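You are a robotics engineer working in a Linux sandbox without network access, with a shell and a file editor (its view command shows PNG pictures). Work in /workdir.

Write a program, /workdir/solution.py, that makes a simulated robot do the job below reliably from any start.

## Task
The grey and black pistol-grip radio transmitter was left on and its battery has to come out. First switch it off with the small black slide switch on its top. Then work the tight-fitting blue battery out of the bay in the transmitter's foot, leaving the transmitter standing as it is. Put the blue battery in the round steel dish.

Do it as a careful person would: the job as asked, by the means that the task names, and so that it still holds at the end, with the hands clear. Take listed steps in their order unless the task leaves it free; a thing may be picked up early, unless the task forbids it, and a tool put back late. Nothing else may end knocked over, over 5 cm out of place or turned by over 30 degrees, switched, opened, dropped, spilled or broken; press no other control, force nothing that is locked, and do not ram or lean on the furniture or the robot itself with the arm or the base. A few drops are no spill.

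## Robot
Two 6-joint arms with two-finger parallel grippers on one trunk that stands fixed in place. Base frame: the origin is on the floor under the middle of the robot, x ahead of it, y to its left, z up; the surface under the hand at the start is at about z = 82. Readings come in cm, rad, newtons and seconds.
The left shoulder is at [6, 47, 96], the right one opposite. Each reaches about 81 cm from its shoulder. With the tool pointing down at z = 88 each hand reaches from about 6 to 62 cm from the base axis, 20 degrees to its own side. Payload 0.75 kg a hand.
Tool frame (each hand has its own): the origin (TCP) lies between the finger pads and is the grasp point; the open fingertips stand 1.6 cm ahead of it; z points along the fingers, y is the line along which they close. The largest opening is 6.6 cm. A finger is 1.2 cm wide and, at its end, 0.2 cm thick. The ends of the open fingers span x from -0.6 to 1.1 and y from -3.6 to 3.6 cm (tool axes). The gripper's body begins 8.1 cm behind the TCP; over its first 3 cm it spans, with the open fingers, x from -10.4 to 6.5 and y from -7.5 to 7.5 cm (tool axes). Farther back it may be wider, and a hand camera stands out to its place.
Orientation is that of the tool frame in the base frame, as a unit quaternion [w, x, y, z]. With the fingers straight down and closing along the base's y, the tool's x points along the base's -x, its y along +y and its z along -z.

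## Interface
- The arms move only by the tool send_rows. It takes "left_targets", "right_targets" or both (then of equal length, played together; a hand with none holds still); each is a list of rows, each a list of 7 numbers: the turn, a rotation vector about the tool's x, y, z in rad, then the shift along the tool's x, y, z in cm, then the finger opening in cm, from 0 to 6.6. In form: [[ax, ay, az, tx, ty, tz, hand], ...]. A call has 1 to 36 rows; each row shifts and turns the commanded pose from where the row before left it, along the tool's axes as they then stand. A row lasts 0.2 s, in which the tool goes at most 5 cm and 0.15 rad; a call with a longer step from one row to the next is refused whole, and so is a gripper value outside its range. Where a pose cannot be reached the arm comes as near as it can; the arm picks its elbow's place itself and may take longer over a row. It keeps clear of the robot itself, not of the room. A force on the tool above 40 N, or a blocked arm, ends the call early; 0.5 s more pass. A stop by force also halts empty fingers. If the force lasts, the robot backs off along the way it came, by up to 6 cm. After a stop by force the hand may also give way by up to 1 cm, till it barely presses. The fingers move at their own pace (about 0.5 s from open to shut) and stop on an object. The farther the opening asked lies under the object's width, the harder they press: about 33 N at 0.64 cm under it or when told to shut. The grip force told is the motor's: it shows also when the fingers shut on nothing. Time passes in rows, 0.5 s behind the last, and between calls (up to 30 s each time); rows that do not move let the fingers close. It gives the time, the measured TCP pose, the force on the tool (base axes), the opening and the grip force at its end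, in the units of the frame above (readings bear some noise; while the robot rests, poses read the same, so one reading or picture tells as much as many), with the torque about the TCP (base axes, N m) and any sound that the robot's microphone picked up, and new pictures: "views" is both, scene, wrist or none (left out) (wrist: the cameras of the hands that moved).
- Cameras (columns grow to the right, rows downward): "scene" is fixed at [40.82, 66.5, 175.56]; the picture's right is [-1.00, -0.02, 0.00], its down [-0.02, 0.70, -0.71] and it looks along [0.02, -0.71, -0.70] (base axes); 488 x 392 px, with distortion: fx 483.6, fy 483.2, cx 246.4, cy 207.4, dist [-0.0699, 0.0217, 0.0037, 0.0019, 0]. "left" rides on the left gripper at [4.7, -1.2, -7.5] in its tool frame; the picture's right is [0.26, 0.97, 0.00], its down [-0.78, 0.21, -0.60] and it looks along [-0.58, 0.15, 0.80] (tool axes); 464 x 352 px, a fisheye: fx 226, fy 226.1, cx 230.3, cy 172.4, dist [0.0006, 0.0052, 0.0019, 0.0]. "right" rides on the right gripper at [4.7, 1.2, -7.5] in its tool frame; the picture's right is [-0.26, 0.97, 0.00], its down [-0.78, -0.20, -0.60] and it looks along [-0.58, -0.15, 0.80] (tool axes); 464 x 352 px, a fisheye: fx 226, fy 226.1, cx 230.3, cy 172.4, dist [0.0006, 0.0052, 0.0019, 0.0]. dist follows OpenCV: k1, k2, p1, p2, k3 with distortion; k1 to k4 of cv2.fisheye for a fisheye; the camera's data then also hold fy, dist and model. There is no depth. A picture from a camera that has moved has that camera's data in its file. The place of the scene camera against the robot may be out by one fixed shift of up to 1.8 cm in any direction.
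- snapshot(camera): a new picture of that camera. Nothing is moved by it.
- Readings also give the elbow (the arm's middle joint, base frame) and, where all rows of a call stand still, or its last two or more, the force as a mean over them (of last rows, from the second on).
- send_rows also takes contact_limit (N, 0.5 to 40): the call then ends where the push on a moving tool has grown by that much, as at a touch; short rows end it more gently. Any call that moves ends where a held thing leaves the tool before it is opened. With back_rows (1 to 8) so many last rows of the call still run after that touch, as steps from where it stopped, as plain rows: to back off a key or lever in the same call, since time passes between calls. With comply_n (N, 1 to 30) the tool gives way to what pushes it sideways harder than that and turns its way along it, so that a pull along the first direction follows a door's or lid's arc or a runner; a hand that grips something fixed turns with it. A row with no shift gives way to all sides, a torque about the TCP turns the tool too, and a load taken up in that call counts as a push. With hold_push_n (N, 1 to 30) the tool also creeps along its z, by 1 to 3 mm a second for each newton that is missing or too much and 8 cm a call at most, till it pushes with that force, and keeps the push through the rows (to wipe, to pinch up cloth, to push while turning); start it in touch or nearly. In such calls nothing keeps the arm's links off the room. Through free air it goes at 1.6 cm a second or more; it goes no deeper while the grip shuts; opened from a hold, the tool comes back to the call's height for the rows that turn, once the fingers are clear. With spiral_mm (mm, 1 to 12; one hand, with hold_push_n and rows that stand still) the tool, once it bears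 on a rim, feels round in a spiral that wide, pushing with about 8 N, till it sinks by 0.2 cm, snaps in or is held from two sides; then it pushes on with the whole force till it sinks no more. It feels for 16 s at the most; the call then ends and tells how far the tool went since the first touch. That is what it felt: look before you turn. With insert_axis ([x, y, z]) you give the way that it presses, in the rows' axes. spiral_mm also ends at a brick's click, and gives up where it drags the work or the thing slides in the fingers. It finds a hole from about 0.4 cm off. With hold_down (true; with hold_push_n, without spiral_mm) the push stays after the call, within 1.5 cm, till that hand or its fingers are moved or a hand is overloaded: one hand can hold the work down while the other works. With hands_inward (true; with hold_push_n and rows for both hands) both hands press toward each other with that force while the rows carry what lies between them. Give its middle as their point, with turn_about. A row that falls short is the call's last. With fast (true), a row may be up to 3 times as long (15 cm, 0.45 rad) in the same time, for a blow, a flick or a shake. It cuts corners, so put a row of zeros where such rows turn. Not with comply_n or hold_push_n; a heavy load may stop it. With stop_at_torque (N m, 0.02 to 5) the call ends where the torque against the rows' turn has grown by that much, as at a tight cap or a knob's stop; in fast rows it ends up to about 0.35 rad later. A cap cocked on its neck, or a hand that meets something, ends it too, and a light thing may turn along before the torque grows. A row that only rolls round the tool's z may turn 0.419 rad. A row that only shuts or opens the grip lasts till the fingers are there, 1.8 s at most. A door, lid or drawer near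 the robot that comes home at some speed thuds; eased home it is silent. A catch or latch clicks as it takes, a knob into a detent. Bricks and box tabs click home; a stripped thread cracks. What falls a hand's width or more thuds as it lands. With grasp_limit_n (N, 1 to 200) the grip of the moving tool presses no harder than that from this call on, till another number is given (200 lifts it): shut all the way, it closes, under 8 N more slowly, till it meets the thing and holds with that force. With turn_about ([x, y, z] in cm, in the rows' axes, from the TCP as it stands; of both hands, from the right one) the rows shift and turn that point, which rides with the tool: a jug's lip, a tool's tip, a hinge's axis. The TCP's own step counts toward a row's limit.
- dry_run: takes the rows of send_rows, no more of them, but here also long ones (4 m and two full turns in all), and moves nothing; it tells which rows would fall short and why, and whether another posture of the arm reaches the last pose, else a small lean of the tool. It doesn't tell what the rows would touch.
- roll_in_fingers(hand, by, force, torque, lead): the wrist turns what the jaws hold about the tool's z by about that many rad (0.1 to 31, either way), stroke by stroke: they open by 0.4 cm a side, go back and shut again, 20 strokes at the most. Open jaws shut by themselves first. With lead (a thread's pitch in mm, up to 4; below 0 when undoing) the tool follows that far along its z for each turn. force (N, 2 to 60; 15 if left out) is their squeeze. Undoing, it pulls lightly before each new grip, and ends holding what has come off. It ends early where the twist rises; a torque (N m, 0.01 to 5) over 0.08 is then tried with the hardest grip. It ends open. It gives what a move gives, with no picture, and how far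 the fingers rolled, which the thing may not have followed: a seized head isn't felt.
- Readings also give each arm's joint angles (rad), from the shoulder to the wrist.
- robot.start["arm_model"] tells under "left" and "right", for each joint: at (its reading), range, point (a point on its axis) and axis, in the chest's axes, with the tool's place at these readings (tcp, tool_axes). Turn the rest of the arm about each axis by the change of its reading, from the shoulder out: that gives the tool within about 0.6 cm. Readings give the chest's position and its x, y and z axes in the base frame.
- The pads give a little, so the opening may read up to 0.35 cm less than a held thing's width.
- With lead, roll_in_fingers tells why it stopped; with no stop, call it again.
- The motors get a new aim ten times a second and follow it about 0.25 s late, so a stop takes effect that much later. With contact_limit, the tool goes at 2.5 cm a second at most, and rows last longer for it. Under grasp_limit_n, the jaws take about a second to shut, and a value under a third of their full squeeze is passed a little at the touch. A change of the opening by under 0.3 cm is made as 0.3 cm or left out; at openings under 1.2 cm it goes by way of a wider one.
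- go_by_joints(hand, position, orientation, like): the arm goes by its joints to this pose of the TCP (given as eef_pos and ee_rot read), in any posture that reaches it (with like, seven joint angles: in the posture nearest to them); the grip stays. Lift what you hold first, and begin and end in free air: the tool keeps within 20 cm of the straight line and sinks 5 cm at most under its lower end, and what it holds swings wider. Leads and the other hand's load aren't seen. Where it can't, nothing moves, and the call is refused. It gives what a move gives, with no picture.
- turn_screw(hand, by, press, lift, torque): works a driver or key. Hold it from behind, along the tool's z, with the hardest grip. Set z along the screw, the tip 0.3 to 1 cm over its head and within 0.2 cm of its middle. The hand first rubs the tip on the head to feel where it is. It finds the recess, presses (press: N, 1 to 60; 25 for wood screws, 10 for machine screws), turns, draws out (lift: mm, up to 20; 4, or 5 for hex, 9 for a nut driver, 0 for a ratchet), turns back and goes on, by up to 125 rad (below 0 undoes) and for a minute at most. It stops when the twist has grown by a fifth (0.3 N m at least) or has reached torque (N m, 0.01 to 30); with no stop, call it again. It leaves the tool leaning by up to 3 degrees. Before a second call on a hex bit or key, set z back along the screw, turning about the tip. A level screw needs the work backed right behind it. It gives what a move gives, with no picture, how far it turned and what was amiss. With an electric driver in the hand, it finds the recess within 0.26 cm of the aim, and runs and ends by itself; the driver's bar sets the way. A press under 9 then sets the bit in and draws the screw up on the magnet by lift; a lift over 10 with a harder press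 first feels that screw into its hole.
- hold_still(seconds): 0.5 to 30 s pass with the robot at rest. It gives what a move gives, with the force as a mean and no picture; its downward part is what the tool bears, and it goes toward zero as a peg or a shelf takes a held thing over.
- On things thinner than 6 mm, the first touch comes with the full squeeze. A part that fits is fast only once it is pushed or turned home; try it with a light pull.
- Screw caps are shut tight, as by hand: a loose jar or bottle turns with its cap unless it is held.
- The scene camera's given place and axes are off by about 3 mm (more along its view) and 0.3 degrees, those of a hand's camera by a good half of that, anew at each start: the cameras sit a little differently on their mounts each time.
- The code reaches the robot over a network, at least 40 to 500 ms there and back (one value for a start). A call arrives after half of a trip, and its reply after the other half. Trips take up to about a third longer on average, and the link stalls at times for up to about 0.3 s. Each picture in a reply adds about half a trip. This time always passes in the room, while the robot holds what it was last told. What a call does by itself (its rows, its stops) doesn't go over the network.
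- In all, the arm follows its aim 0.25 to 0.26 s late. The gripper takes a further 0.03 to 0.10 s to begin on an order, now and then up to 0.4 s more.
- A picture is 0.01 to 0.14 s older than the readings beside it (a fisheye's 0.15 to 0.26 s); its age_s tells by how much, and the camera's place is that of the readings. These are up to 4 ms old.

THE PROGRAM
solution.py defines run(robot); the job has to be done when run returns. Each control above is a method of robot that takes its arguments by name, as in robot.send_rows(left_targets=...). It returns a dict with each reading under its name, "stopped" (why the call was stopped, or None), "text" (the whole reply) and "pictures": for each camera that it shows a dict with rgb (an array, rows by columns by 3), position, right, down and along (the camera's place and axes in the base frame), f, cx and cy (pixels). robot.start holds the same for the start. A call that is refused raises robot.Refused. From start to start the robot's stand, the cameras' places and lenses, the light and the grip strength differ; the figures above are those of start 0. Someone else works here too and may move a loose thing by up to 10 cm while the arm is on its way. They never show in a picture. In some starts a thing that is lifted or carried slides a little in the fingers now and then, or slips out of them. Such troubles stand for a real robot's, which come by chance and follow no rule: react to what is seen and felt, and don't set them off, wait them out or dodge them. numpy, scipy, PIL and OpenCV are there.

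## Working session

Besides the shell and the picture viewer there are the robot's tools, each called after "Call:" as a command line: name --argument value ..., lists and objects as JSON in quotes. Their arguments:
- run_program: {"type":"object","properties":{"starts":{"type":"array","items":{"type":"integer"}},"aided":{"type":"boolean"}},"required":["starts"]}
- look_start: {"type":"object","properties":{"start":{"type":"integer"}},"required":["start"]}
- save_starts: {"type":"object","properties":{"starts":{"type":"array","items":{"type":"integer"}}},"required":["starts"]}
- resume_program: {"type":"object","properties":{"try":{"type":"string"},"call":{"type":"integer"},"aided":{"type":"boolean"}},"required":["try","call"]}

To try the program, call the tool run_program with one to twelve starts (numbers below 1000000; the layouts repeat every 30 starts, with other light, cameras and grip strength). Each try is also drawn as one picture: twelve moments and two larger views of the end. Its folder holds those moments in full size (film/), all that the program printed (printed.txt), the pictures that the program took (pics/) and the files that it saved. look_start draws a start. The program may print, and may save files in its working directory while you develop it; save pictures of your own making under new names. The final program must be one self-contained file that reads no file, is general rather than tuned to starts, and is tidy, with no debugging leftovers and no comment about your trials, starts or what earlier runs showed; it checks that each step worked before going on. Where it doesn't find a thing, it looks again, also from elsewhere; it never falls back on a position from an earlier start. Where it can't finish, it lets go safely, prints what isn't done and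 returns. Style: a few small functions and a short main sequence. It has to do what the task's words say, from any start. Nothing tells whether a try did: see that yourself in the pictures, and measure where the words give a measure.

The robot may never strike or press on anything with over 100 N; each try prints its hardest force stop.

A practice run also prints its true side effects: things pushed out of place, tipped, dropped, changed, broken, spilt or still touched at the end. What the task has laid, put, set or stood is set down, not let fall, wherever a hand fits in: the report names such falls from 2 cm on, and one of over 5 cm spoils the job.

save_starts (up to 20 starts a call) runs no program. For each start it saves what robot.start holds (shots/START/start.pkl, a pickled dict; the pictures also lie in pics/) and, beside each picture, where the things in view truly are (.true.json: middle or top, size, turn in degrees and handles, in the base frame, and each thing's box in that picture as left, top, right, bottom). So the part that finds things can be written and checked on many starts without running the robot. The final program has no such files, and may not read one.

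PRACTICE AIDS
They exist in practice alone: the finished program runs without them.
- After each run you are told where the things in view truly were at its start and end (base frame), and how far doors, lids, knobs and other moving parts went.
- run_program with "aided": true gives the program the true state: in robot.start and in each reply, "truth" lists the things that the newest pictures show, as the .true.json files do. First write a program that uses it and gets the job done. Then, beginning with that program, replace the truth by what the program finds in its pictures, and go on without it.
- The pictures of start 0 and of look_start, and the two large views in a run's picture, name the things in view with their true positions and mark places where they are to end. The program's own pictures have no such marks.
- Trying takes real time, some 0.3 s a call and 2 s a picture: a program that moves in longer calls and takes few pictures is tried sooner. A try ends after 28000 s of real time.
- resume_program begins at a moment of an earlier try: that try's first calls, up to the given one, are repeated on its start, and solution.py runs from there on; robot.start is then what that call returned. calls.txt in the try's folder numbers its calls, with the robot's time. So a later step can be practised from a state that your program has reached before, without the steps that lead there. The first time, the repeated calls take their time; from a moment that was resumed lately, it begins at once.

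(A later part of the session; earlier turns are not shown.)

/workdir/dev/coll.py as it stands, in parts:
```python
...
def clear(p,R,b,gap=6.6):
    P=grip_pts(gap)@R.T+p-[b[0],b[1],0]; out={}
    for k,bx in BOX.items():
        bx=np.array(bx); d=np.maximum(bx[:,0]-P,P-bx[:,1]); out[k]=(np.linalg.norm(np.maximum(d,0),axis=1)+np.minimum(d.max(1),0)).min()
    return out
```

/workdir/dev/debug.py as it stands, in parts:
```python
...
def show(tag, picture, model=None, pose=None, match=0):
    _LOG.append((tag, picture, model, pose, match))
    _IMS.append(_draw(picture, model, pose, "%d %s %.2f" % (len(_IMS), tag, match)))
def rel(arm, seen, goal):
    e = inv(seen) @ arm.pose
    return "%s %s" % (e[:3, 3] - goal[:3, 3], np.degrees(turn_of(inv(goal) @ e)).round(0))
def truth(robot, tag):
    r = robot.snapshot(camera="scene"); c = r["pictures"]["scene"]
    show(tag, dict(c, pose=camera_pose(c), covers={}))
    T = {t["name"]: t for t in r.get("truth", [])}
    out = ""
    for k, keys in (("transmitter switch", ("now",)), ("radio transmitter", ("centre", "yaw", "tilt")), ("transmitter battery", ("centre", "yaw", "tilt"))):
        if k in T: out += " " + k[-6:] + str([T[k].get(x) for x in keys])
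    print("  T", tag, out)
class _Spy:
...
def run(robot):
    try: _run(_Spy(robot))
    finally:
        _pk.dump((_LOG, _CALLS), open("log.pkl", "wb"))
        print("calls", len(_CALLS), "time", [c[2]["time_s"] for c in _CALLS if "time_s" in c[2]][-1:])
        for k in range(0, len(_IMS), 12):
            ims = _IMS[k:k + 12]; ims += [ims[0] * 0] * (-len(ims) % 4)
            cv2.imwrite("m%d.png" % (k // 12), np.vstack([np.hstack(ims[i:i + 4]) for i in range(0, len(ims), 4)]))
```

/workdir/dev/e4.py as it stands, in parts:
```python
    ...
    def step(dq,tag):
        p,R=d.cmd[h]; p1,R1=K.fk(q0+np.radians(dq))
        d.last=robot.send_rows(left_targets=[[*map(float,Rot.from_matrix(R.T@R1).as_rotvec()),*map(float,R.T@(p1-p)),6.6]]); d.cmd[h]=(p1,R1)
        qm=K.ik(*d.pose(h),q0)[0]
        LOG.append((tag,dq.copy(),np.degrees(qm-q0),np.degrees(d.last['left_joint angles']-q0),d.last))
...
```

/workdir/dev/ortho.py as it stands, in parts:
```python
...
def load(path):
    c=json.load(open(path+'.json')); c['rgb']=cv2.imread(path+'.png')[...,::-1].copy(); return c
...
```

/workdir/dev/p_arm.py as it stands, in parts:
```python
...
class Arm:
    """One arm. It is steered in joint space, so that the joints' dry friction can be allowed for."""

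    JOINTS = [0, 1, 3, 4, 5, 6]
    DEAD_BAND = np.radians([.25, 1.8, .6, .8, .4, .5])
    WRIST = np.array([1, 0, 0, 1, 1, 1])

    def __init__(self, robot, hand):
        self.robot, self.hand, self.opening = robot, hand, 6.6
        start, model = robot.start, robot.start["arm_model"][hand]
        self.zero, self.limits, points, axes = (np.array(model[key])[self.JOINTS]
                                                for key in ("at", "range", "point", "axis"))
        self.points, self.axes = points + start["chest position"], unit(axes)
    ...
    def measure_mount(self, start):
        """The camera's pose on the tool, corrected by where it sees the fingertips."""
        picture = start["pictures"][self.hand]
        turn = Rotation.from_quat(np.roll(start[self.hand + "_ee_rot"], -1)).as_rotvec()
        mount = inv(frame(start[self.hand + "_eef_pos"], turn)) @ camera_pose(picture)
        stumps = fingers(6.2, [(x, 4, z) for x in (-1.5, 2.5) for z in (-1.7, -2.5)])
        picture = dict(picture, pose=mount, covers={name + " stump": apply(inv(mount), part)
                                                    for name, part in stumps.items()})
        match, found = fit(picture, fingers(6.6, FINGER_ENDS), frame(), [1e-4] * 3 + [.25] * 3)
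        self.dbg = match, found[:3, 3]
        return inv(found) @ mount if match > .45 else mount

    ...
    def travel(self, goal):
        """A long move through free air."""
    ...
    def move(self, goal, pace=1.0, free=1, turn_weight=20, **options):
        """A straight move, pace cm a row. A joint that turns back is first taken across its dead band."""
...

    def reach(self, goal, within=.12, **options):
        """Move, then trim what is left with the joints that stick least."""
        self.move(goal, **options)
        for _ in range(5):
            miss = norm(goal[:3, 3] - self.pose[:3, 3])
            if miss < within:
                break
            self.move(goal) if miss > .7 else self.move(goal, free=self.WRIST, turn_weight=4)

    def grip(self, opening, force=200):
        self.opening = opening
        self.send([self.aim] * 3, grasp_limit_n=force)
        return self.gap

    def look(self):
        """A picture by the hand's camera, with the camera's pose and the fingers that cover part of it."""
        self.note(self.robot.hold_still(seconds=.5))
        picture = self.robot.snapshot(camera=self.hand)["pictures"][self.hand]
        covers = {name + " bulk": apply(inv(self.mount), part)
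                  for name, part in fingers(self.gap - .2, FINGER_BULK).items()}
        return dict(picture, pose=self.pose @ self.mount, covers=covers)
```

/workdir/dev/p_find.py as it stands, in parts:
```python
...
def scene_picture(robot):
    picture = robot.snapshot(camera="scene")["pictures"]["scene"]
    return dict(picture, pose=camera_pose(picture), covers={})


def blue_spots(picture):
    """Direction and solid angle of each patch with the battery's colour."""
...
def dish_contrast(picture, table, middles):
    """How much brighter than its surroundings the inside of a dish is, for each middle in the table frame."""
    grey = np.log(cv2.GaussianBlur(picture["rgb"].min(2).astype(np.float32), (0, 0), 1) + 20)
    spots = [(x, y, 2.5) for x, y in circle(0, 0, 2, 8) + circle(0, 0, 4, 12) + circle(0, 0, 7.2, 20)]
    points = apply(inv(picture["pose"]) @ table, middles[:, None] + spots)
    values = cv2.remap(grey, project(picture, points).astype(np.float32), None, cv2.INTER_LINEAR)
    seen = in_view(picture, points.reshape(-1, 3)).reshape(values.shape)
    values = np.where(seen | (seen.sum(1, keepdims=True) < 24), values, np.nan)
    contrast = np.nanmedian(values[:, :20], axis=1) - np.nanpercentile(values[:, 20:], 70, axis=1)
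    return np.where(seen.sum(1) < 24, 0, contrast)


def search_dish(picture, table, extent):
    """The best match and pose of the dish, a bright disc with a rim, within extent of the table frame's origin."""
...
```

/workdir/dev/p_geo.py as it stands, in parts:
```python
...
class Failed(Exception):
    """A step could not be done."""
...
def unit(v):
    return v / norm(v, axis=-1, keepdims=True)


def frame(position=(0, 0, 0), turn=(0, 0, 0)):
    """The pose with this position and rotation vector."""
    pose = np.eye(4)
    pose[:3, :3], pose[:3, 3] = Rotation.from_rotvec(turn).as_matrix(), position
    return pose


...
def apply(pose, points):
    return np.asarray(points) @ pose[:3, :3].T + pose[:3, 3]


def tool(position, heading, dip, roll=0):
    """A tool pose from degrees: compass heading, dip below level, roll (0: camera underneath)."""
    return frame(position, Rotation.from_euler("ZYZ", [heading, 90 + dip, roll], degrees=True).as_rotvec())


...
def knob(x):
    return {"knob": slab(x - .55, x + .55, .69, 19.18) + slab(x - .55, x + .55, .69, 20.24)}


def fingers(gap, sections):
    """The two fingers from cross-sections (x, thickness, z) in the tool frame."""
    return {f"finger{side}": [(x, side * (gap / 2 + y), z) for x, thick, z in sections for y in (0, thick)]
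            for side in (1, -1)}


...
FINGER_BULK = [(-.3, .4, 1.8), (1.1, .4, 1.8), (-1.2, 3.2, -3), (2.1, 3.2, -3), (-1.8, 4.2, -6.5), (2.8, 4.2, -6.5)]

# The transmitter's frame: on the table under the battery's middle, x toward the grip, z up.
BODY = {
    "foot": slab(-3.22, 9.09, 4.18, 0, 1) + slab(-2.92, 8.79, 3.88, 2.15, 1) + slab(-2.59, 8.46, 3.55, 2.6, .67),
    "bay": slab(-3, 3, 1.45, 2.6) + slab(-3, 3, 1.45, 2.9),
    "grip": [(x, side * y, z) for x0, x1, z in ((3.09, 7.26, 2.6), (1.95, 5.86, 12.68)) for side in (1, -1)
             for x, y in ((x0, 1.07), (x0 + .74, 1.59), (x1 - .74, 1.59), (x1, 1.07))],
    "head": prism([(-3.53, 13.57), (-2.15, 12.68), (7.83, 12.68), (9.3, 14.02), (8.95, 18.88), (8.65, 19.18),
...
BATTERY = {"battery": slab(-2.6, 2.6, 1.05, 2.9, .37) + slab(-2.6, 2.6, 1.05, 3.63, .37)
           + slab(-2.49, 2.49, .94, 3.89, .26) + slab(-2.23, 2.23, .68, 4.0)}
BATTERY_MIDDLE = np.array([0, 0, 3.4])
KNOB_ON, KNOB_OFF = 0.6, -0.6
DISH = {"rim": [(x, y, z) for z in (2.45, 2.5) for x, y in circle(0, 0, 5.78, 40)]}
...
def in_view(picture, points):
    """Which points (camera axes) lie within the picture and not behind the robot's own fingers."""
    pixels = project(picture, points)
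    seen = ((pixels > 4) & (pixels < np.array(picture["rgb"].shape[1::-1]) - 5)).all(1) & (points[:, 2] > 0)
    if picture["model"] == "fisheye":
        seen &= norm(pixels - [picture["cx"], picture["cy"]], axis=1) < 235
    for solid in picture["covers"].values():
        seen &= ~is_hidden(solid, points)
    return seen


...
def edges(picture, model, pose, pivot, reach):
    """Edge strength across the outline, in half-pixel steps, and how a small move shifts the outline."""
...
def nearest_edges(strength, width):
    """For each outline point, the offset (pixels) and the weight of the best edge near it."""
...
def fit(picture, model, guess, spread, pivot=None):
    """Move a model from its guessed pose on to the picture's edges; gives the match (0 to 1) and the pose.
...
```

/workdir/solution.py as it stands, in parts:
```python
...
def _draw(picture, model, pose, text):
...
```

```bash
cd /workdir && python3 - <<'E'
s=open('/workdir/dev/p_arm.py').read()
s=s.replace("[.25, 1.8, .6, .8, .4, .5]","[.2, 1.8, .5, .55, .35, .4]").replace("within=.12","within=.15").replace("        self.dbg = match, found[:3, 3]\n","")
s=s.replace("""        covers = {name + " bulk": apply(inv(self.mount), part)
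                  for name, part in fingers(self.gap - .2, FINGER_BULK).items()}
        return dict(picture, pose=self.pose @ self.mount, covers=covers)""","""        covers = [*fingers(self.gap - .2, FINGER_BULK).values()] + ([HELD_BULK] if self.is_holding() else [])
        return dict(picture, pose=self.pose @ self.mount, covers=[apply(inv(self.mount), part) for part in covers])""")
s=s.replace("""    def look(self):""","""    def is_holding(self):
        \"\"\"Whether the fingers are shut on something of the battery's width.\"\"\"
        return self.opening == 0 and 1 < self.gap < 2.45

    def look(self):""")
s=s.replace("""        picture = dict(picture, pose=mount, covers={name + " stump": apply(inv(mount), part)
                                                    for name, part in stumps.items()})""","""        picture = dict(picture, pose=mount, covers=[apply(inv(mount), part) for part in stumps.values()])""")
open('/workdir/dev/p_arm.py','w').write(s)
s=open('/workdir/dev/p_geo.py').read()
s=s.replace('picture["covers"].values()','picture["covers"]')
s=s.replace("\n# The transmitter's frame","HELD_BULK = [(x, y, z) for x in (-.5, 3) for y in (-1.1, 1.1) for z in (-2, 3.5)]\n\n# The transmitter's frame")
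open('/workdir/dev/p_geo.py','w').write(s)
E
sed -i 's/covers={}/covers=[]/' dev/p_find.py dev/debug.py
cat > dev/p_steps.py <<'E'


def upright(pose):
    """The pose with its tilt taken out."""
    return frame(pose[:3, 3], (0, 0, np.arctan2(pose[1, 0], pose[0, 0])))


def find(robot, arm, search, name):
    """Search the scene camera's picture, and then pictures from several lookouts above the table."""
    side = 1 if arm.hand == "left" else -1
    for lookout in (None, (25, 30, 118, -15), (28, 15, 118, -25), (30, 35, 115, 15)):
        pictures = []
        if lookout:
            x, y, z, heading = lookout
            arm.travel(tool((x, side * y, z), side * heading, 80))
            pictures = [arm.look()]
        for picture in [scene_picture(robot)] + pictures:
            match, pose = search(picture)
            note("find " + name, picture, None, pose, match)
            if match > .6:
                return upright(pose)
    raise Failed(f"the {name} is not to be seen")


def locate(arm, model, guess, rough=False):
    """Where the hand's camera sees a model that is expected near guess."""
    picture = arm.look()
    spread = [.07] * 3 + [1.2] * 3 if rough else [.025] * 3 + [.4] * 3
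    found = [fit(picture, model, guess, spread, arm.pose[:3, 3])]
    eye = picture["pose"][:3, 3]
    expected = unit(apply(guess, BATTERY_MIDDLE) - eye)
    for direction, _ in sorted(blue_spots(picture), key=lambda spot: -spot[0] @ expected)[:3]:
        for roll in (0, -.1, .1):
            if (rough or found[0][0] < .5) and direction @ expected > .95:
                aimed = frame(eye, np.cross(expected, direction) + roll * direction) @ frame(-eye) @ guess
                found.append(fit(picture, model, aimed, [.06] * 3 + [.8] * 3, apply(aimed, BATTERY_MIDDLE)))
    match, pose = max(found, key=lambda item: item[0])
    note("rough" if rough else "fine", picture, model, pose, match, arm, guess)
    if match < (.55 if rough else .45):
        raise Failed("the hand's camera does not see it where it should be")
    return pose, picture


def close_in(arm, model, seen, goal, offsets):
    """Bring the tool to a goal in the model's frame by way of the offsets, looking after every move."""
    for offset in offsets:
        target, allowed = frame(offset) @ goal, max(.35, .2 * norm(offset))
        for _ in range(4):
            arm.reach(seen @ target, within=allowed / 2.5)
            seen, _ = locate(arm, model, seen)
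            miss = norm(((inv(seen) @ arm.pose)[:3, 3] - target[:3, 3]) * [1, 1, 2])
            if miss < allowed:
                break
        say("  at", rel(arm, seen, target))
        if miss > 2.5 * allowed:
            raise Failed("the hand does not get there")
    return seen


def back_off(arm, distance=9):
    arm.grip(6.6)
    arm.move(arm.pose @ frame((0, 0, -distance)), pace=1.5)


def retry(step, *arguments):
    """Do a step; if it goes wrong, draw the hand back and begin it anew."""
    for last in (False, False, False, True):
        try:
            return step(*arguments)
        except Failed as trouble:
            if last:
                raise
            print(f"{step.__name__}: {trouble}; trying again")
            back_off(arguments[0])


# ---------------------------------------------------------------- the steps

# Tool poses in the transmitter's frame.
HOLD = tool((4.5, -.3, 8), 90, 10, -7)
PINCH = tool((-1.05, 1.19, 19.66), -90, 25, 202)
TAKE = tool((-.27, 0, 4.65), 0, 25)
RIGHT_CLEAR = tool((-4, -24, 20), 75, 25)
LEFT_CLEAR = tool((-6, 22, 24), -65, 25)


def hold_transmitter(arm):
    """Take the transmitter by its grip, below the trigger and the wheel; gives its pose."""
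    place = find(arm.robot, arm, search_transmitter, "transmitter")
    arm.travel(place @ RIGHT_CLEAR)
    arm.travel(place @ tool((3, -13, 13), 90, 20))
    seen, _ = locate(arm, BODY | BATTERY, place, rough=True)
    close_in(arm, BODY | BATTERY, seen, HOLD, [(0, -7, 2), (0, -4, .5), (0, 0, 0)])
    if not 3.4 < arm.grip(0, force=25) < 4.7:
        raise Failed("the grip is not between the fingers")
    return place


def knob_position(picture, seen):
    def match(x):
        strength, _, names = edges(picture, BODY | knob(x), seen, seen[:3, 3], 3)
        return nearest_edges(strength, 1)[1][names == "knob"].sum()

    say("  knob", np.array([match(x) for x in np.linspace(KNOB_OFF, KNOB_ON, 7)]).round())
    return max(np.linspace(KNOB_OFF, KNOB_ON, 13), key=match)


def switch_off(arm, place):
    """Pinch the knob toward the head's front face, which puts no net force on the transmitter."""
    arm.travel(place @ tool((-2, 12, 26), -85, 25, 195))
    seen, _ = locate(arm, BODY | BATTERY, place, rough=True)
    seen = close_in(arm, BODY | BATTERY, seen, PINCH, [(0, 5, 4), (0, 1, 2.2), (0, 0, .8), (0, 0, 0)])
    arm.grip(0, force=12)
    say("  pinch gap", arm.gap, "click" in arm.reply["text"])
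    arm.grip(6.6)
    arm.reach(seen @ frame((0, 1, 2.5)) @ PINCH, within=.5)
    seen, picture = locate(arm, BODY | BATTERY, seen)
    if knob_position(picture, seen) > KNOB_OFF + .25:
        raise Failed("the switch is not off")
    arm.move(seen @ frame((0, 8, 6)) @ PINCH, pace=2)


def pull_battery(arm, place):
    """Grip the battery above the bay's walls, ease it up and draw it out under the trigger."""
    arm.travel(place @ tool((-12, 0, 11), 0, 28))
    seen, _ = locate(arm, BODY | BATTERY, place, rough=True)
    seen = close_in(arm, BODY | BATTERY, seen, TAKE, [(-7, 0, 3), (-3, 0, 1.5), (0, 0, .6), (0, 0, 0)])
    arm.grip(0)
    say("  take gap", arm.gap)
    for _ in range(8):
        if not arm.is_holding():
            raise Failed("the battery is not between the fingers")
        arm.move(frame(seen[:3, 2] * .6) @ arm.pose, pace=.3)
        seen, _ = locate(arm, BODY, seen)
        say("  lift", rel(arm, seen, TAKE), arm.gap)
        if (inv(seen) @ arm.pose)[2, 3] > TAKE[2, 3] + .9:
            arm.reach(seen @ frame((-4, 0, 1.6)) @ TAKE, within=.5)
            seen, _ = locate(arm, BODY, seen)
            arm.reach(seen @ tool((-9, 0, CARRY_HEIGHT), 0, 30), within=.5)
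            return locate(arm, BODY, seen)[0]
    raise Failed("the battery does not come out")


CARRY_HEIGHT = 6.8


def over_dish(dish, back, height, dip):
    """A tool pose short of the dish's middle, headed so that the wrist stays bent."""
    x, y, _ = dish[:3, 3]
    heading = np.arctan2(y - 47, x - 6) + np.radians(33) - np.arctan2(dish[1, 0], dish[0, 0])
    return dish @ frame(turn=(0, 0, heading)) @ tool((-back, 0, height), 0, dip)


def see_dish(arm, dish):
    for _ in range(3):
        picture = arm.look()
        match, pose = search_dish(picture, dish, 15)
        note("dish", picture, DISH, pose, match, arm, dish)
        if match > .6:
            return pose
        arm.move(frame((-5, 0, 1)) @ arm.pose)
    raise Failed("the dish is not to be seen")


def put_in_dish(arm, seen, dish):
    arm.reach(seen @ tool((-10, 8, CARRY_HEIGHT), 0, 30), within=.6)
    dish = see_dish(arm, seen @ dish)
    for back, dip in ((8, 30), (2, 39)):
        for _ in range(5):
            arm.reach(over_dish(dish, back, CARRY_HEIGHT, dip), within=.4)
            if not arm.is_holding():
                raise Failed("the battery has slipped out")
            dish = see_dish(arm, dish)
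            if norm((over_dish(dish, back, CARRY_HEIGHT, dip) - arm.pose)[:3, 3]) < 1:
                break
    arm.reach(over_dish(dish, .3, 4.6, 39), within=.3)
    truth(arm.robot, "above")
    arm.move(over_dish(dish, .3, 2.8, 39), pace=.4)
    truth(arm.robot, "down")
    say("  gap", arm.gap)
    arm.grip(3.8)
    arm.move(over_dish(dish, 2, 7, 39))
    back_off(arm, 5)
    note("end", arm.look(), None, None, 0)


def run(robot):
    left, right = Arm(robot, "left"), Arm(robot, "right")
    place = retry(hold_transmitter, right)
    dish = find(robot, left, lambda picture: search_dish(picture, place @ frame((0, 18, 0)), 22), "dish")
    left.travel(place @ LEFT_CLEAR)
    retry(switch_off, left, place)
    left.travel(place @ tool((-6, 16, 26), -70, 25, 180))
    left.travel(place @ tool((-16, 14, 22), 0, 30))
    seen = retry(pull_battery, left, place)
    put_in_dish(left, seen, inv(place) @ dish)
    back_off(right)
    right.travel(place @ RIGHT_CLEAR)
    for arm in (left, right):
        arm.travel(arm.home)
E
cat >> dev/debug.py <<'E'
_LINE = []
def say(*a): print(*_LINE, *a); _LINE.clear()
def note(tag, picture, model, pose, match, arm=None, guess=None):
    show(tag, picture, model if pose is not None else None, pose, match)
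    j = "" if guess is None or pose is None else "/%.1f" % norm((inv(pose) @ arm.pose)[:3, 3] - (inv(guess) @ arm.pose)[:3, 3])
    _LINE.append("%d:%s%.2f%s" % (len(_IMS) - 1, tag[0], match, j))
E
cat > dev/mk.sh <<'E'
cd /workdir; cat dev/p_geo.py dev/p_arm.py dev/p_find.py dev/p_steps.py dev/debug.py > solution.py; python3 -c "exec(open('solution.py').read())"
E
sh dev/mk.sh
```

```text
(no output)
```

Call:
run_program --starts '[0,9]' --aided true

```text
start 0: the program crashed; ended at 153 s after 101 calls; force stops 0; side effects: transmitter is still touched; pack is still touched; picture: runs/009_start0/film.png
truly, at the start (base frame, cm): transmitter switch middle [52.7, -5.0, 101.8], slid to 1.2 (shut 0.0, open 1.2); radio transmitter middle [54.9, -5.0, 95.1], turned 0.0 degrees; transmitter battery middle [52.1, -5.0, 85.3], turned 0.0 degrees; steel parts dish middle [52.0, 13.0, 83.2], turned -90.0 degrees; lid middle [67.0, 42.0, 98.3], turned -90.0 degrees; front foam wheel middle [61.6, -42.7, 85.0], turned -57.0 degrees; front left steering knuckle middle [62.4, -42.2, 85.0], turned to -0.0 degrees (shut -18.0, open 18.0)
truly, at the end (base frame, cm): transmitter switch middle [51.7, -5.1, 101.8], slid to 0.0 (shut 0.0, open 1.2); radio transmitter middle [55.1, -5.1, 95.1], turned 0.0 degrees; transmitter battery middle [28.5, 13.3, 90.7], turned -5.0 degrees; steel parts dish middle [52.0, 13.0, 83.2], turned -90.0 degrees; transmitter brake trigger middle [51.6, -5.1, 92.9], turned to -0.0 degrees (shut 0.0, open 22.0); transmitter steering wheel middle [58.2, -9.3, 98.0], turned to 0.0 degrees (shut -35.0, open 35.0); receiver battery middle [79.0, 0.0, 82.7], turned -70.0 degrees; receiver battery middle [79.5, 7.5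, 82.7], turned -105.0 degrees; small cross wrench middle [77.5, -28.4, 86.2], turned -137.0 degrees; charger start key middle [88.6, 2.4, 86.0], slid to -0.0 (shut 0.0, open 0.2); charger current dial middle [88.6, 7.0, 86.8], turned to 0.0 degrees (shut 0.0, open 90.0); front foam wheel middle [75.1, -33.9, 85.0], turned -57.0 degrees; front right steering knuckle middle [74.3, -34.4, 85.0], turned to -0.0 degrees (shut -18.0, open 18.0); large cross wrench middle [81.5, -29.6, 86.2], turned -142.0 degrees; lab beaker middle [76.0, 24.0, 86.7], turned -90.0 degrees; front right suspension arm middle [72.5, -36.4, 84.1], turned to -0.0 degrees (shut 0.0, open 4.0)
truly, parts that move: transmitter switch slides from 0 (shut) to 12 (open) mm: 12 at the start, -0 to 12 on the way, 0 at the end; front left steering knuckle turns from -18 (shut) to 18 (open) degrees: -0 at the start, -0 to -0 on the way, -0 at the end; transmitter steering wheel turns from -35 (shut) to 35 (open) degrees: -0 at the start, -0 to -0 on the way, 0 at the end; front left suspension arm turns from 0 (shut) to 4 (open) degrees: -0 at the start, -0 to -0 on the way, -0 at the end; front belt pulley turns from 0 (shut) to 360 (open) degrees: 1.4 at the start, 1.4 to 1.4 on the way, 1.4 at the end; front right suspension arm turns from 0 (shut) to 4 (open) degrees: -0 at the start, -0 to -0 on the way, -0 at the end; tank lid turns from 0 (shut) to 85 (open) degrees: -0 at the start, -0 to -0 on the way, -0 at the end; transmitter brake trigger turns from 0 (shut) to 22 (open) degrees: -0 at the start, -0 to -0 on the way, -0 at the end
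0:f0.67 1:r0.80/1.4 2:f0.72/0.3   at [ 0.24 -0.02 -0.13] [ 0. -0. -0.]
3:f0.69/0.2   at [ 0.1  -0.04 -0.16] [ 0. -1.  0.]
4:f0.60/0.2 5:f0.60/0.1   at [ 0.06 -0.09 -0.06] [-0.  0. -0.]
6:f0.71 7:r0.71/2.0 8:f0.67/0.1   at [-0.23 -0.07  0.15] [ 0.  0. -0.]
9:f0.67/0.2   at [-0.01 -0.27  0.05] [ 0. -0.  1.]
10:f0.66/0.2   at [0.03 0.06 0.14] [-0.  1. -0.]
11:f0.69/0.2   at [ 0.01  0.05 -0.05] [0. 1. 0.]
  pinch gap 3.56 True
12:f0.65/0.2   knob [17.  7.  8.  7.  9.  7. 13.]
13:r0.74/2.6 14:f0.73/0.4   at [-0.4   0.05 -0.43] [-0. -0.  0.]
15:f0.66/0.3   at [ 0.15  0.15 -0.25] [-1. -0.  0.]
16:f0.61/0.2 17:f0.62/0.1   at [ 0.04 -0.03 -0.05] [-0.  0. -0.]
18:f0.60/0.2 19:f0.61/0.1   at [ 0.11  0.11 -0.12] [-0.  1. -0.]
  take gap 1.96
20:f0.74/0.2   lift [ 0.01 -0.06 -0.36] [-0.  1. -0.] 1.96
21:f0.55/0.2   lift [0.17 0.01 0.33] [-0.  2. -0.] 1.96
22:f0.68/0.2   lift [0.26 0.05 1.05] [-0.  1. -0.] 1.96
calls 101 time [153.1]
Traceback (most recent call last):
  File "solution.py", line 664, in run
    try: _run(_Spy(robot))
         ~~~~^^^^^^^^^^^^^
  File "solution.py", line 619, in run
    put_in_dish(left, seen, inv(place) @ dish)
    ~~~~~~~~~~~^^^^^^^^^^^^^^^^^^^^^^^^^^^^^^^
  File "solution.py", line 596, in put_in_dish
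    dish = see_dish(arm, dish)
  File "solution.py", line 585, in see_dish
    raise Failed("the dish is not to be seen")
<run_path>.Failed: the dish is not to be seen

start 9: the program ran to its end; ended at 198 s after 128 calls; force stops 0; side effects: none; picture: runs/009_start9/film.png
truly, at the start (base frame, cm): transmitter switch middle [52.7, -5.0, 101.8], slid to 1.2 (shut 0.0, open 1.2); radio transmitter middle [54.9, -5.0, 95.1], turned 0.0 degrees; transmitter battery middle [52.1, -5.0, 85.3], turned 0.0 degrees; steel parts dish middle [52.0, 13.0, 83.2], turned -90.0 degrees; lid middle [67.0, 42.0, 98.3], turned -90.0 degrees; front foam wheel middle [61.6, -42.7, 85.0], turned -57.0 degrees; front left steering knuckle middle [62.4, -42.2, 85.0], turned to -0.0 degrees (shut -18.0, open 18.0)
truly, at the end (base frame, cm): transmitter switch middle [51.5, -5.1, 101.8], slid to 0.0 (shut 0.0, open 1.2); radio transmitter middle [54.9, -5.1, 95.1], turned 1.0 degrees; transmitter battery middle [52.0, 13.1, 83.1], turned 3.0 degrees; steel parts dish middle [52.0, 13.0, 83.2], turned -90.0 degrees; lid middle [67.0, 42.0, 98.3], turned -90.0 degrees; front foam wheel middle [61.6, -42.7, 85.0], turned -57.0 degrees
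truly, parts that move: transmitter switch slides from 0 (shut) to 12 (open) mm: 12 at the start, -0 to 12 on the way, 0 at the end; front left steering knuckle turns from -18 (shut) to 18 (open) degrees: -0 at the start, -0 to -0 on the way, -0 at the end; transmitter steering wheel turns from -35 (shut) to 35 (open) degrees: -0 at the start, -0 to -0 on the way, 0 at the end; front left suspension arm turns from 0 (shut) to 4 (open) degrees: -0 at the start, -0 to -0 on the way, -0 at the end; transmitter brake trigger turns from 0 (shut) to 22 (open) degrees: -0 at the start, -0 to -0 on the way, -0 at the end; front right suspension arm turns from 0 (shut) to 4 (open) degrees: -0 at the start, -0 to -0 on the way, -0 at the end; front belt pulley turns from 0 (shut) to 360 (open) degrees: 1.4 at the start, 1.4 to 1.4 on the way, 1.4 at the end; tank lid turns from 0 (shut) to 85 (open) degrees: -0 at the start, -0 to -0 on the way, -0 at the end
0:f0.79 1:r0.74/2.2 2:f0.73/0.1   at [-0.13  0.04 -0.05] [-1.  0.  0.]
3:f0.67/0.1   at [0.09 0.17 0.05] [ 0. -0.  0.]
4:f0.58/0.1   at [-0.05  0.08  0.02] [-0. -1.  0.]
5:f0.65 6:r0.72/3.9 7:f0.69/1.1 8:f0.68/0.1   at [-0.12 -0.08 -0.3 ] [-0.  0.  0.]
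9:f0.64/0.6 10:f0.65/0.1   at [-0.   -0.04  0.12] [0. 1. 0.]
11:f0.61/0.2 12:f0.62/0.1   at [0.04 0.02 0.01] [1. 2. 0.]
13:f0.62/0.1   at [0.08 0.02 0.  ] [ 0. -2.  0.]
  pinch gap 3.5 True
14:f0.63/0.2   knob [16.  8.  7.  7.  8.  8. 11.]
15:r0.69/3.0 16:f0.71/0.6   at [0.54 0.16 0.02] [-0. -1. -1.]
17:f0.66/0.4   at [ 0.18 -0.29  0.07] [0. 0. 0.]
18:f0.61/0.5 19:f0.62/0.2 20:f0.64/0.1   at [-0.17 -0.04  0.07] [-0. -0.  0.]
21:f0.58/0.2   at [-0.02 -0.04  0.14] [ 1.  2. -1.]
  take gap 1.98
22:f0.58/0.2   lift [ 0.08 -0.07  0.33] [ 1.  3. -0.] 1.98
23:f0.51/0.1   lift [0.13 0.07 0.41] [1. 2. 0.] 1.98
24:f0.61/0.1   lift [0.26 0.   1.02] [1. 2. 0.] 1.98
  T above  switch[0.0] mitter[[54.9, -5.1, 95.1], 1.0, 0] attery[[51.5, 13.0, 85.4], 3.0, 12]
  T down  switch[-0.0] mitter[[54.9, -5.1, 95.1], 1.0, 0] attery[[51.9, 13.1, 83.6], 3.0, 12]
25:f0.73/0.8 26:f0.74/0.6 27:d0.92/1.5 28:d0.89/1.8 29:d0.86/0.3 30:d0.89/1.3 31:d0.88/0.1   gap 1.98
calls 128 time [197.5]
```

```bash
cd /workdir && cat > dev/pick.py <<'E'
import sys,pickle,cv2,numpy as np
# usage: pick.py run cols scale idx...
d='/workdir/runs/'+sys.argv[1]; src=open(d+'/solution.py').read(); cols=int(sys.argv[2]); sc=float(sys.argv[3]); idx=[int(x) for x in sys.argv[4:]]
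exec(src); LOG,C=pickle.load(open(d+'/log.pkl','rb'))
if not idx: print([(i,l[0],round(l[4],2)) for i,l in enumerate(LOG)]); sys.exit()
ims=[cv2.resize(_draw(LOG[i][1],LOG[i][2],LOG[i][3],'%d %s %.2f'%(i,LOG[i][0],LOG[i][4])),None,fx=sc,fy=sc,interpolation=cv2.INTER_CUBIC) for i in idx]
ims+=[ims[0]*0]*(-len(ims)%cols)
cv2.imwrite('/workdir/dev/c.png',np.vstack([np.hstack(ims[i:i+cols]) for i in range(0,len(ims),cols)]))
E
python3 dev/pick.py 009_start0 4 1 | cut -c400-; python3 dev/pick.py 009_start0 4 1 24 25 26 27 28 29 -2 -1
```

```text
ne', np.float64(0.65)), (13, 'rough', np.float64(0.74)), (14, 'fine', np.float64(0.73)), (15, 'fine', np.float64(0.66)), (16, 'fine', np.float64(0.61)), (17, 'fine', np.float64(0.62)), (18, 'fine', np.float64(0.6)), (19, 'fine', np.float64(0.61)), (20, 'fine', np.float64(0.74)), (21, 'fine', np.float64(0.55)), (22, 'fine', np.float64(0.68)), (23, 'fine', np.float64(0.73)), (24, 'fine', np.float64(0.8)), (25, 'dish', np.float64(0.89)), (26, 'dish', np.float64(0.11)), (27, 'dish', np.float64(0.17)), (28, 'dish', np.float64(0.13))]Traceback (most recent call last):
  File "/workdir/dev/pick.py", line 6, in <module>
    ims=[cv2.resize(_draw(LOG[i][1],LOG[i][2],LOG[i][3],'%d %s %.2f'%(i,LOG[i][0],LOG[i][4])),None,fx=sc,fy=sc,interpolation=cv2.INTER_CUBIC) for i in idx]
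                          ~~~^^^
IndexError: list index out of range
```

View /workdir/dev/c.png

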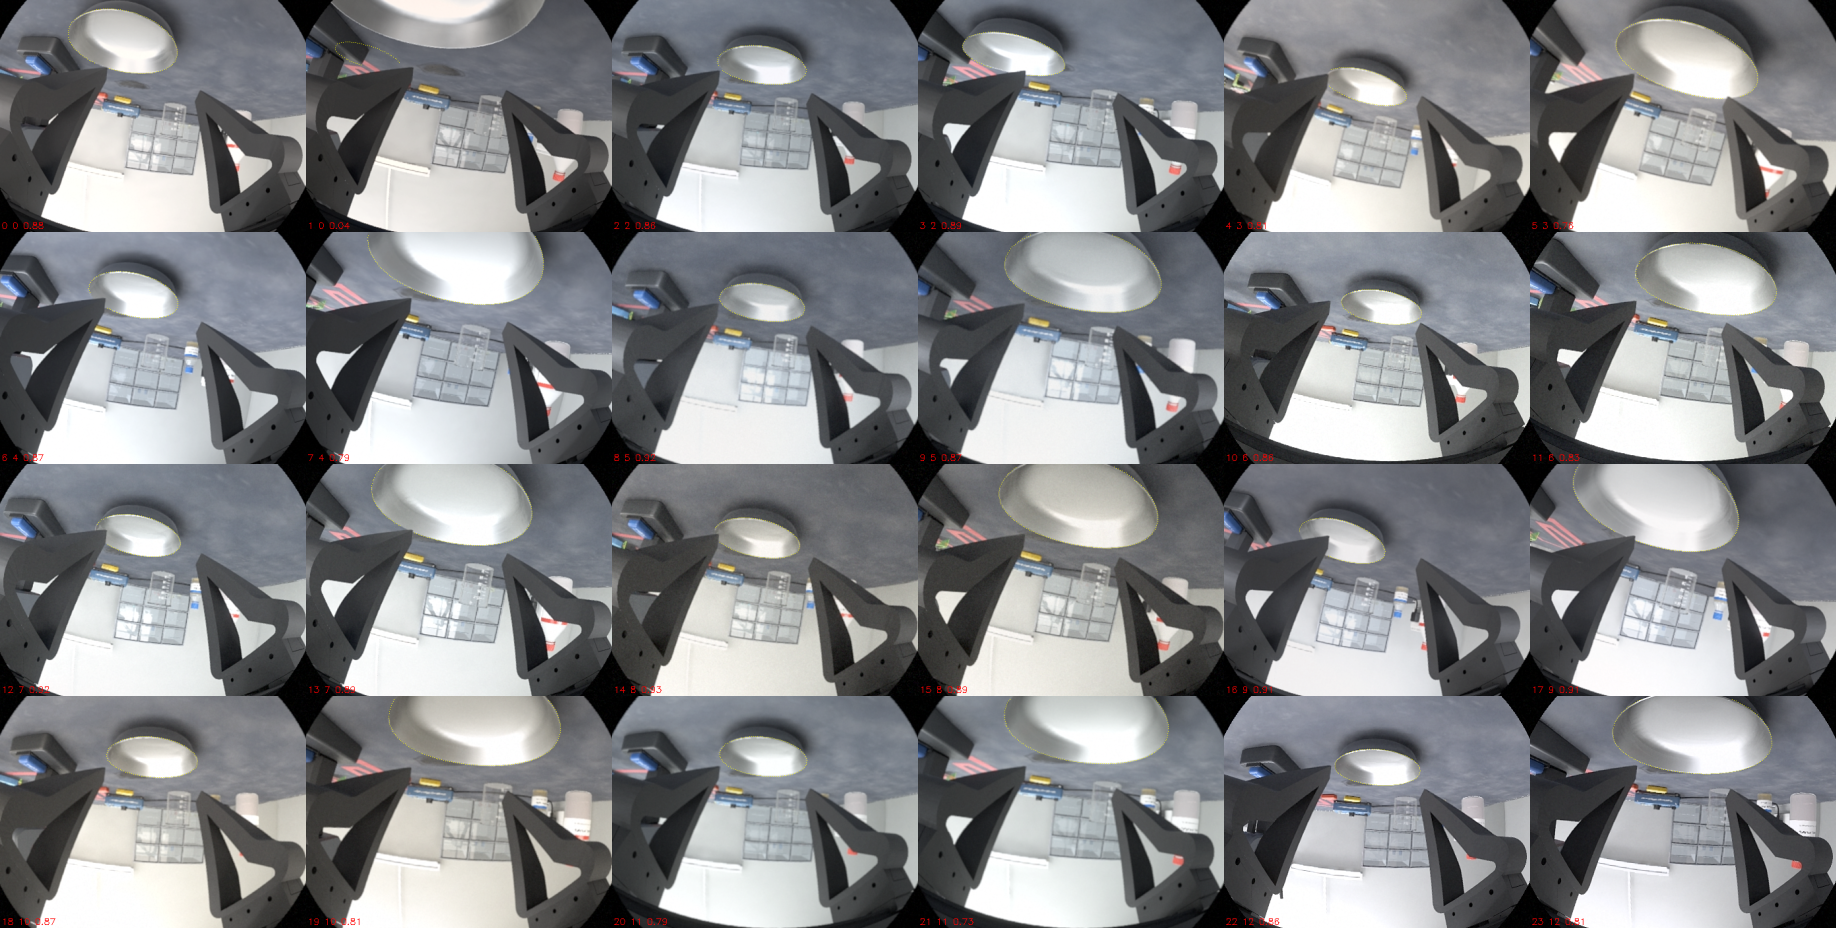

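```bash
cd /workdir && python3 dev/pick.py 009_start0 3 1 23 24 25 26 27 28
```

```text
(no output)
```

View /workdir/dev/c.png

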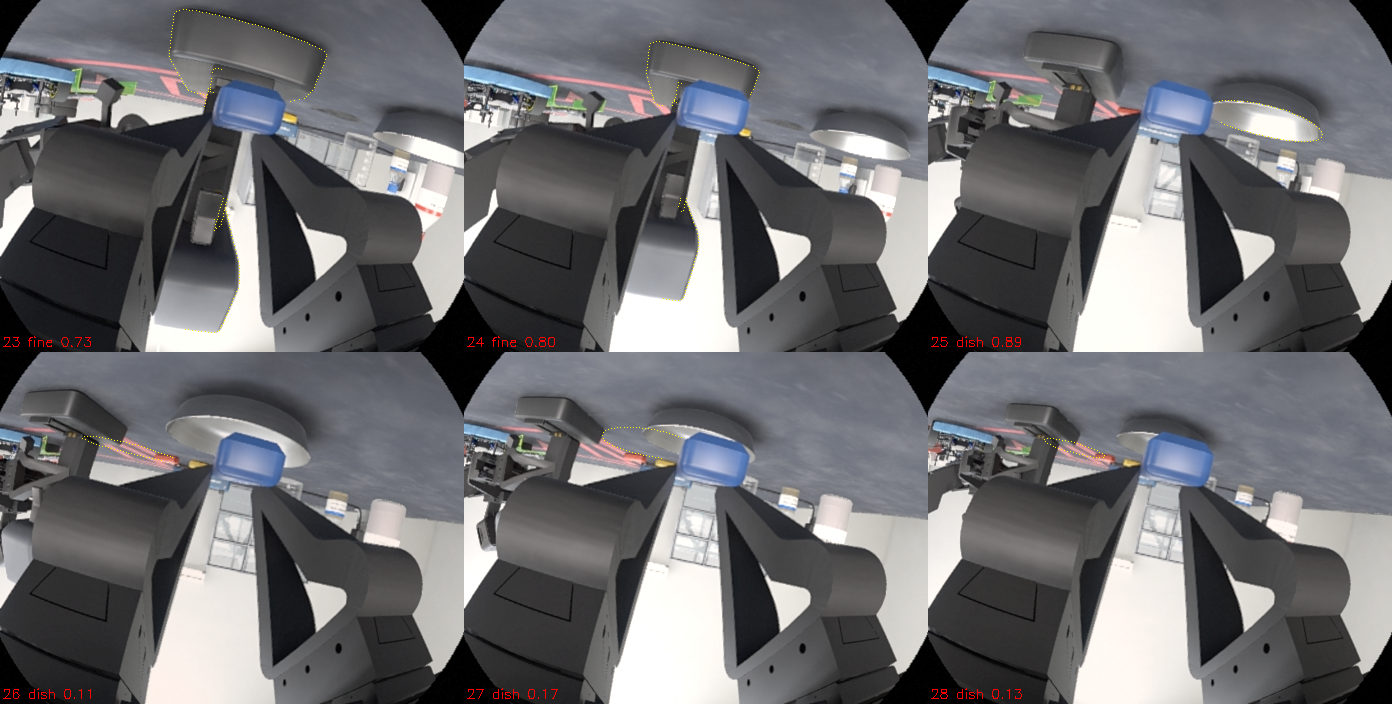

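```bash
cd /workdir && python3 - <<'E'
s=open('/workdir/dev/p_find.py').read()
s=s.replace('''    values = np.where(seen | (seen.sum(1, keepdims=True) < 24), values, np.nan)
    contrast = np.nanmedian(values[:, :20], axis=1) - np.nanpercentile(values[:, 20:], 70, axis=1)
    return np.where(seen.sum(1) < 24, 0, contrast)''','''    enough = (seen[:, :20].sum(1) >= 5) & (seen[:, 20:].sum(1) >= 7)
    values = np.where(enough[:, None], np.where(seen, values, np.nan), 0)
    return np.nanmedian(values[:, :20], axis=1) - np.nanpercentile(values[:, 20:], 70, axis=1)''')
open('/workdir/dev/p_find.py','w').write(s)
s=open('/workdir/dev/p_steps.py').read()
a=s.index("def see_dish("); b=s.index("    arm.reach(over_dish(dish, .3, 4.6")
s=s[:a]+'''def see_dish(arm, dish):
    picture = arm.look()
    if not arm.is_holding():
        raise Failed("the battery has slipped out")
    match, pose = search_dish(picture, dish, 15)
    note("dish", picture, DISH, pose, match, arm, dish)
    if match < .6:
        raise Failed("the dish is not to be seen")
    return pose


def put_in_dish(arm, seen, dish):
    arm.reach(seen @ tool((-10, 7, CARRY_HEIGHT), 0, 30), within=.6)
    dish = see_dish(arm, seen @ dish)
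    for back, dip in ((4.5, 30), (1.5, 39)):
        for _ in range(8):
            goal = over_dish(dish, back, CARRY_HEIGHT, dip)
            way = (goal - arm.pose)[:3, 3]
            arm.reach(frame(-way * max(0, 1 - 6 / norm(way))) @ goal, within=.4)
            dish = see_dish(arm, dish)
            if norm((over_dish(dish, back, CARRY_HEIGHT, dip) - arm.pose)[:3, 3]) < 1:
                break
'''+s[b:]
open('/workdir/dev/p_steps.py','w').write(s)
s=open('/workdir/dev/debug.py').read()
s=s.replace('''def say(*a): print(*_LINE, *a); _LINE.clear()''','''_TXT = []
def say(*a):
    _TXT.append(" ".join(map(str, (*_LINE, *a)))); _LINE.clear()''')
s=s.replace('''    print("  T", tag, out)''','''    say("  T", tag, out)''')
s=s.replace('''        _pk.dump(''','''        say(); open("detail.txt", "w").write("\\n".join(_TXT) + "\\n")
        _pk.dump(''')
open('/workdir/dev/debug.py','w').write(s)
E
sh dev/mk.sh; python3 - <<'E'
exec(open('/workdir/solution.py').read())
LOG,C=_pk.load(open('/workdir/runs/009_start0/log.pkl','rb'))
for i in (26,27,28):
    m,p=search_dish(LOG[i][1],LOG[25][3],15); print(m,apply(inv(LOG[25][3]),p[:3,3]))
E
```

```text
0.6377889681004222 [13.86 15.3   1.31]
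0.17605660119651953 [ 1.27 -3.23  0.77]
0.7014662358859426 [12.21 14.7   1.45]
```

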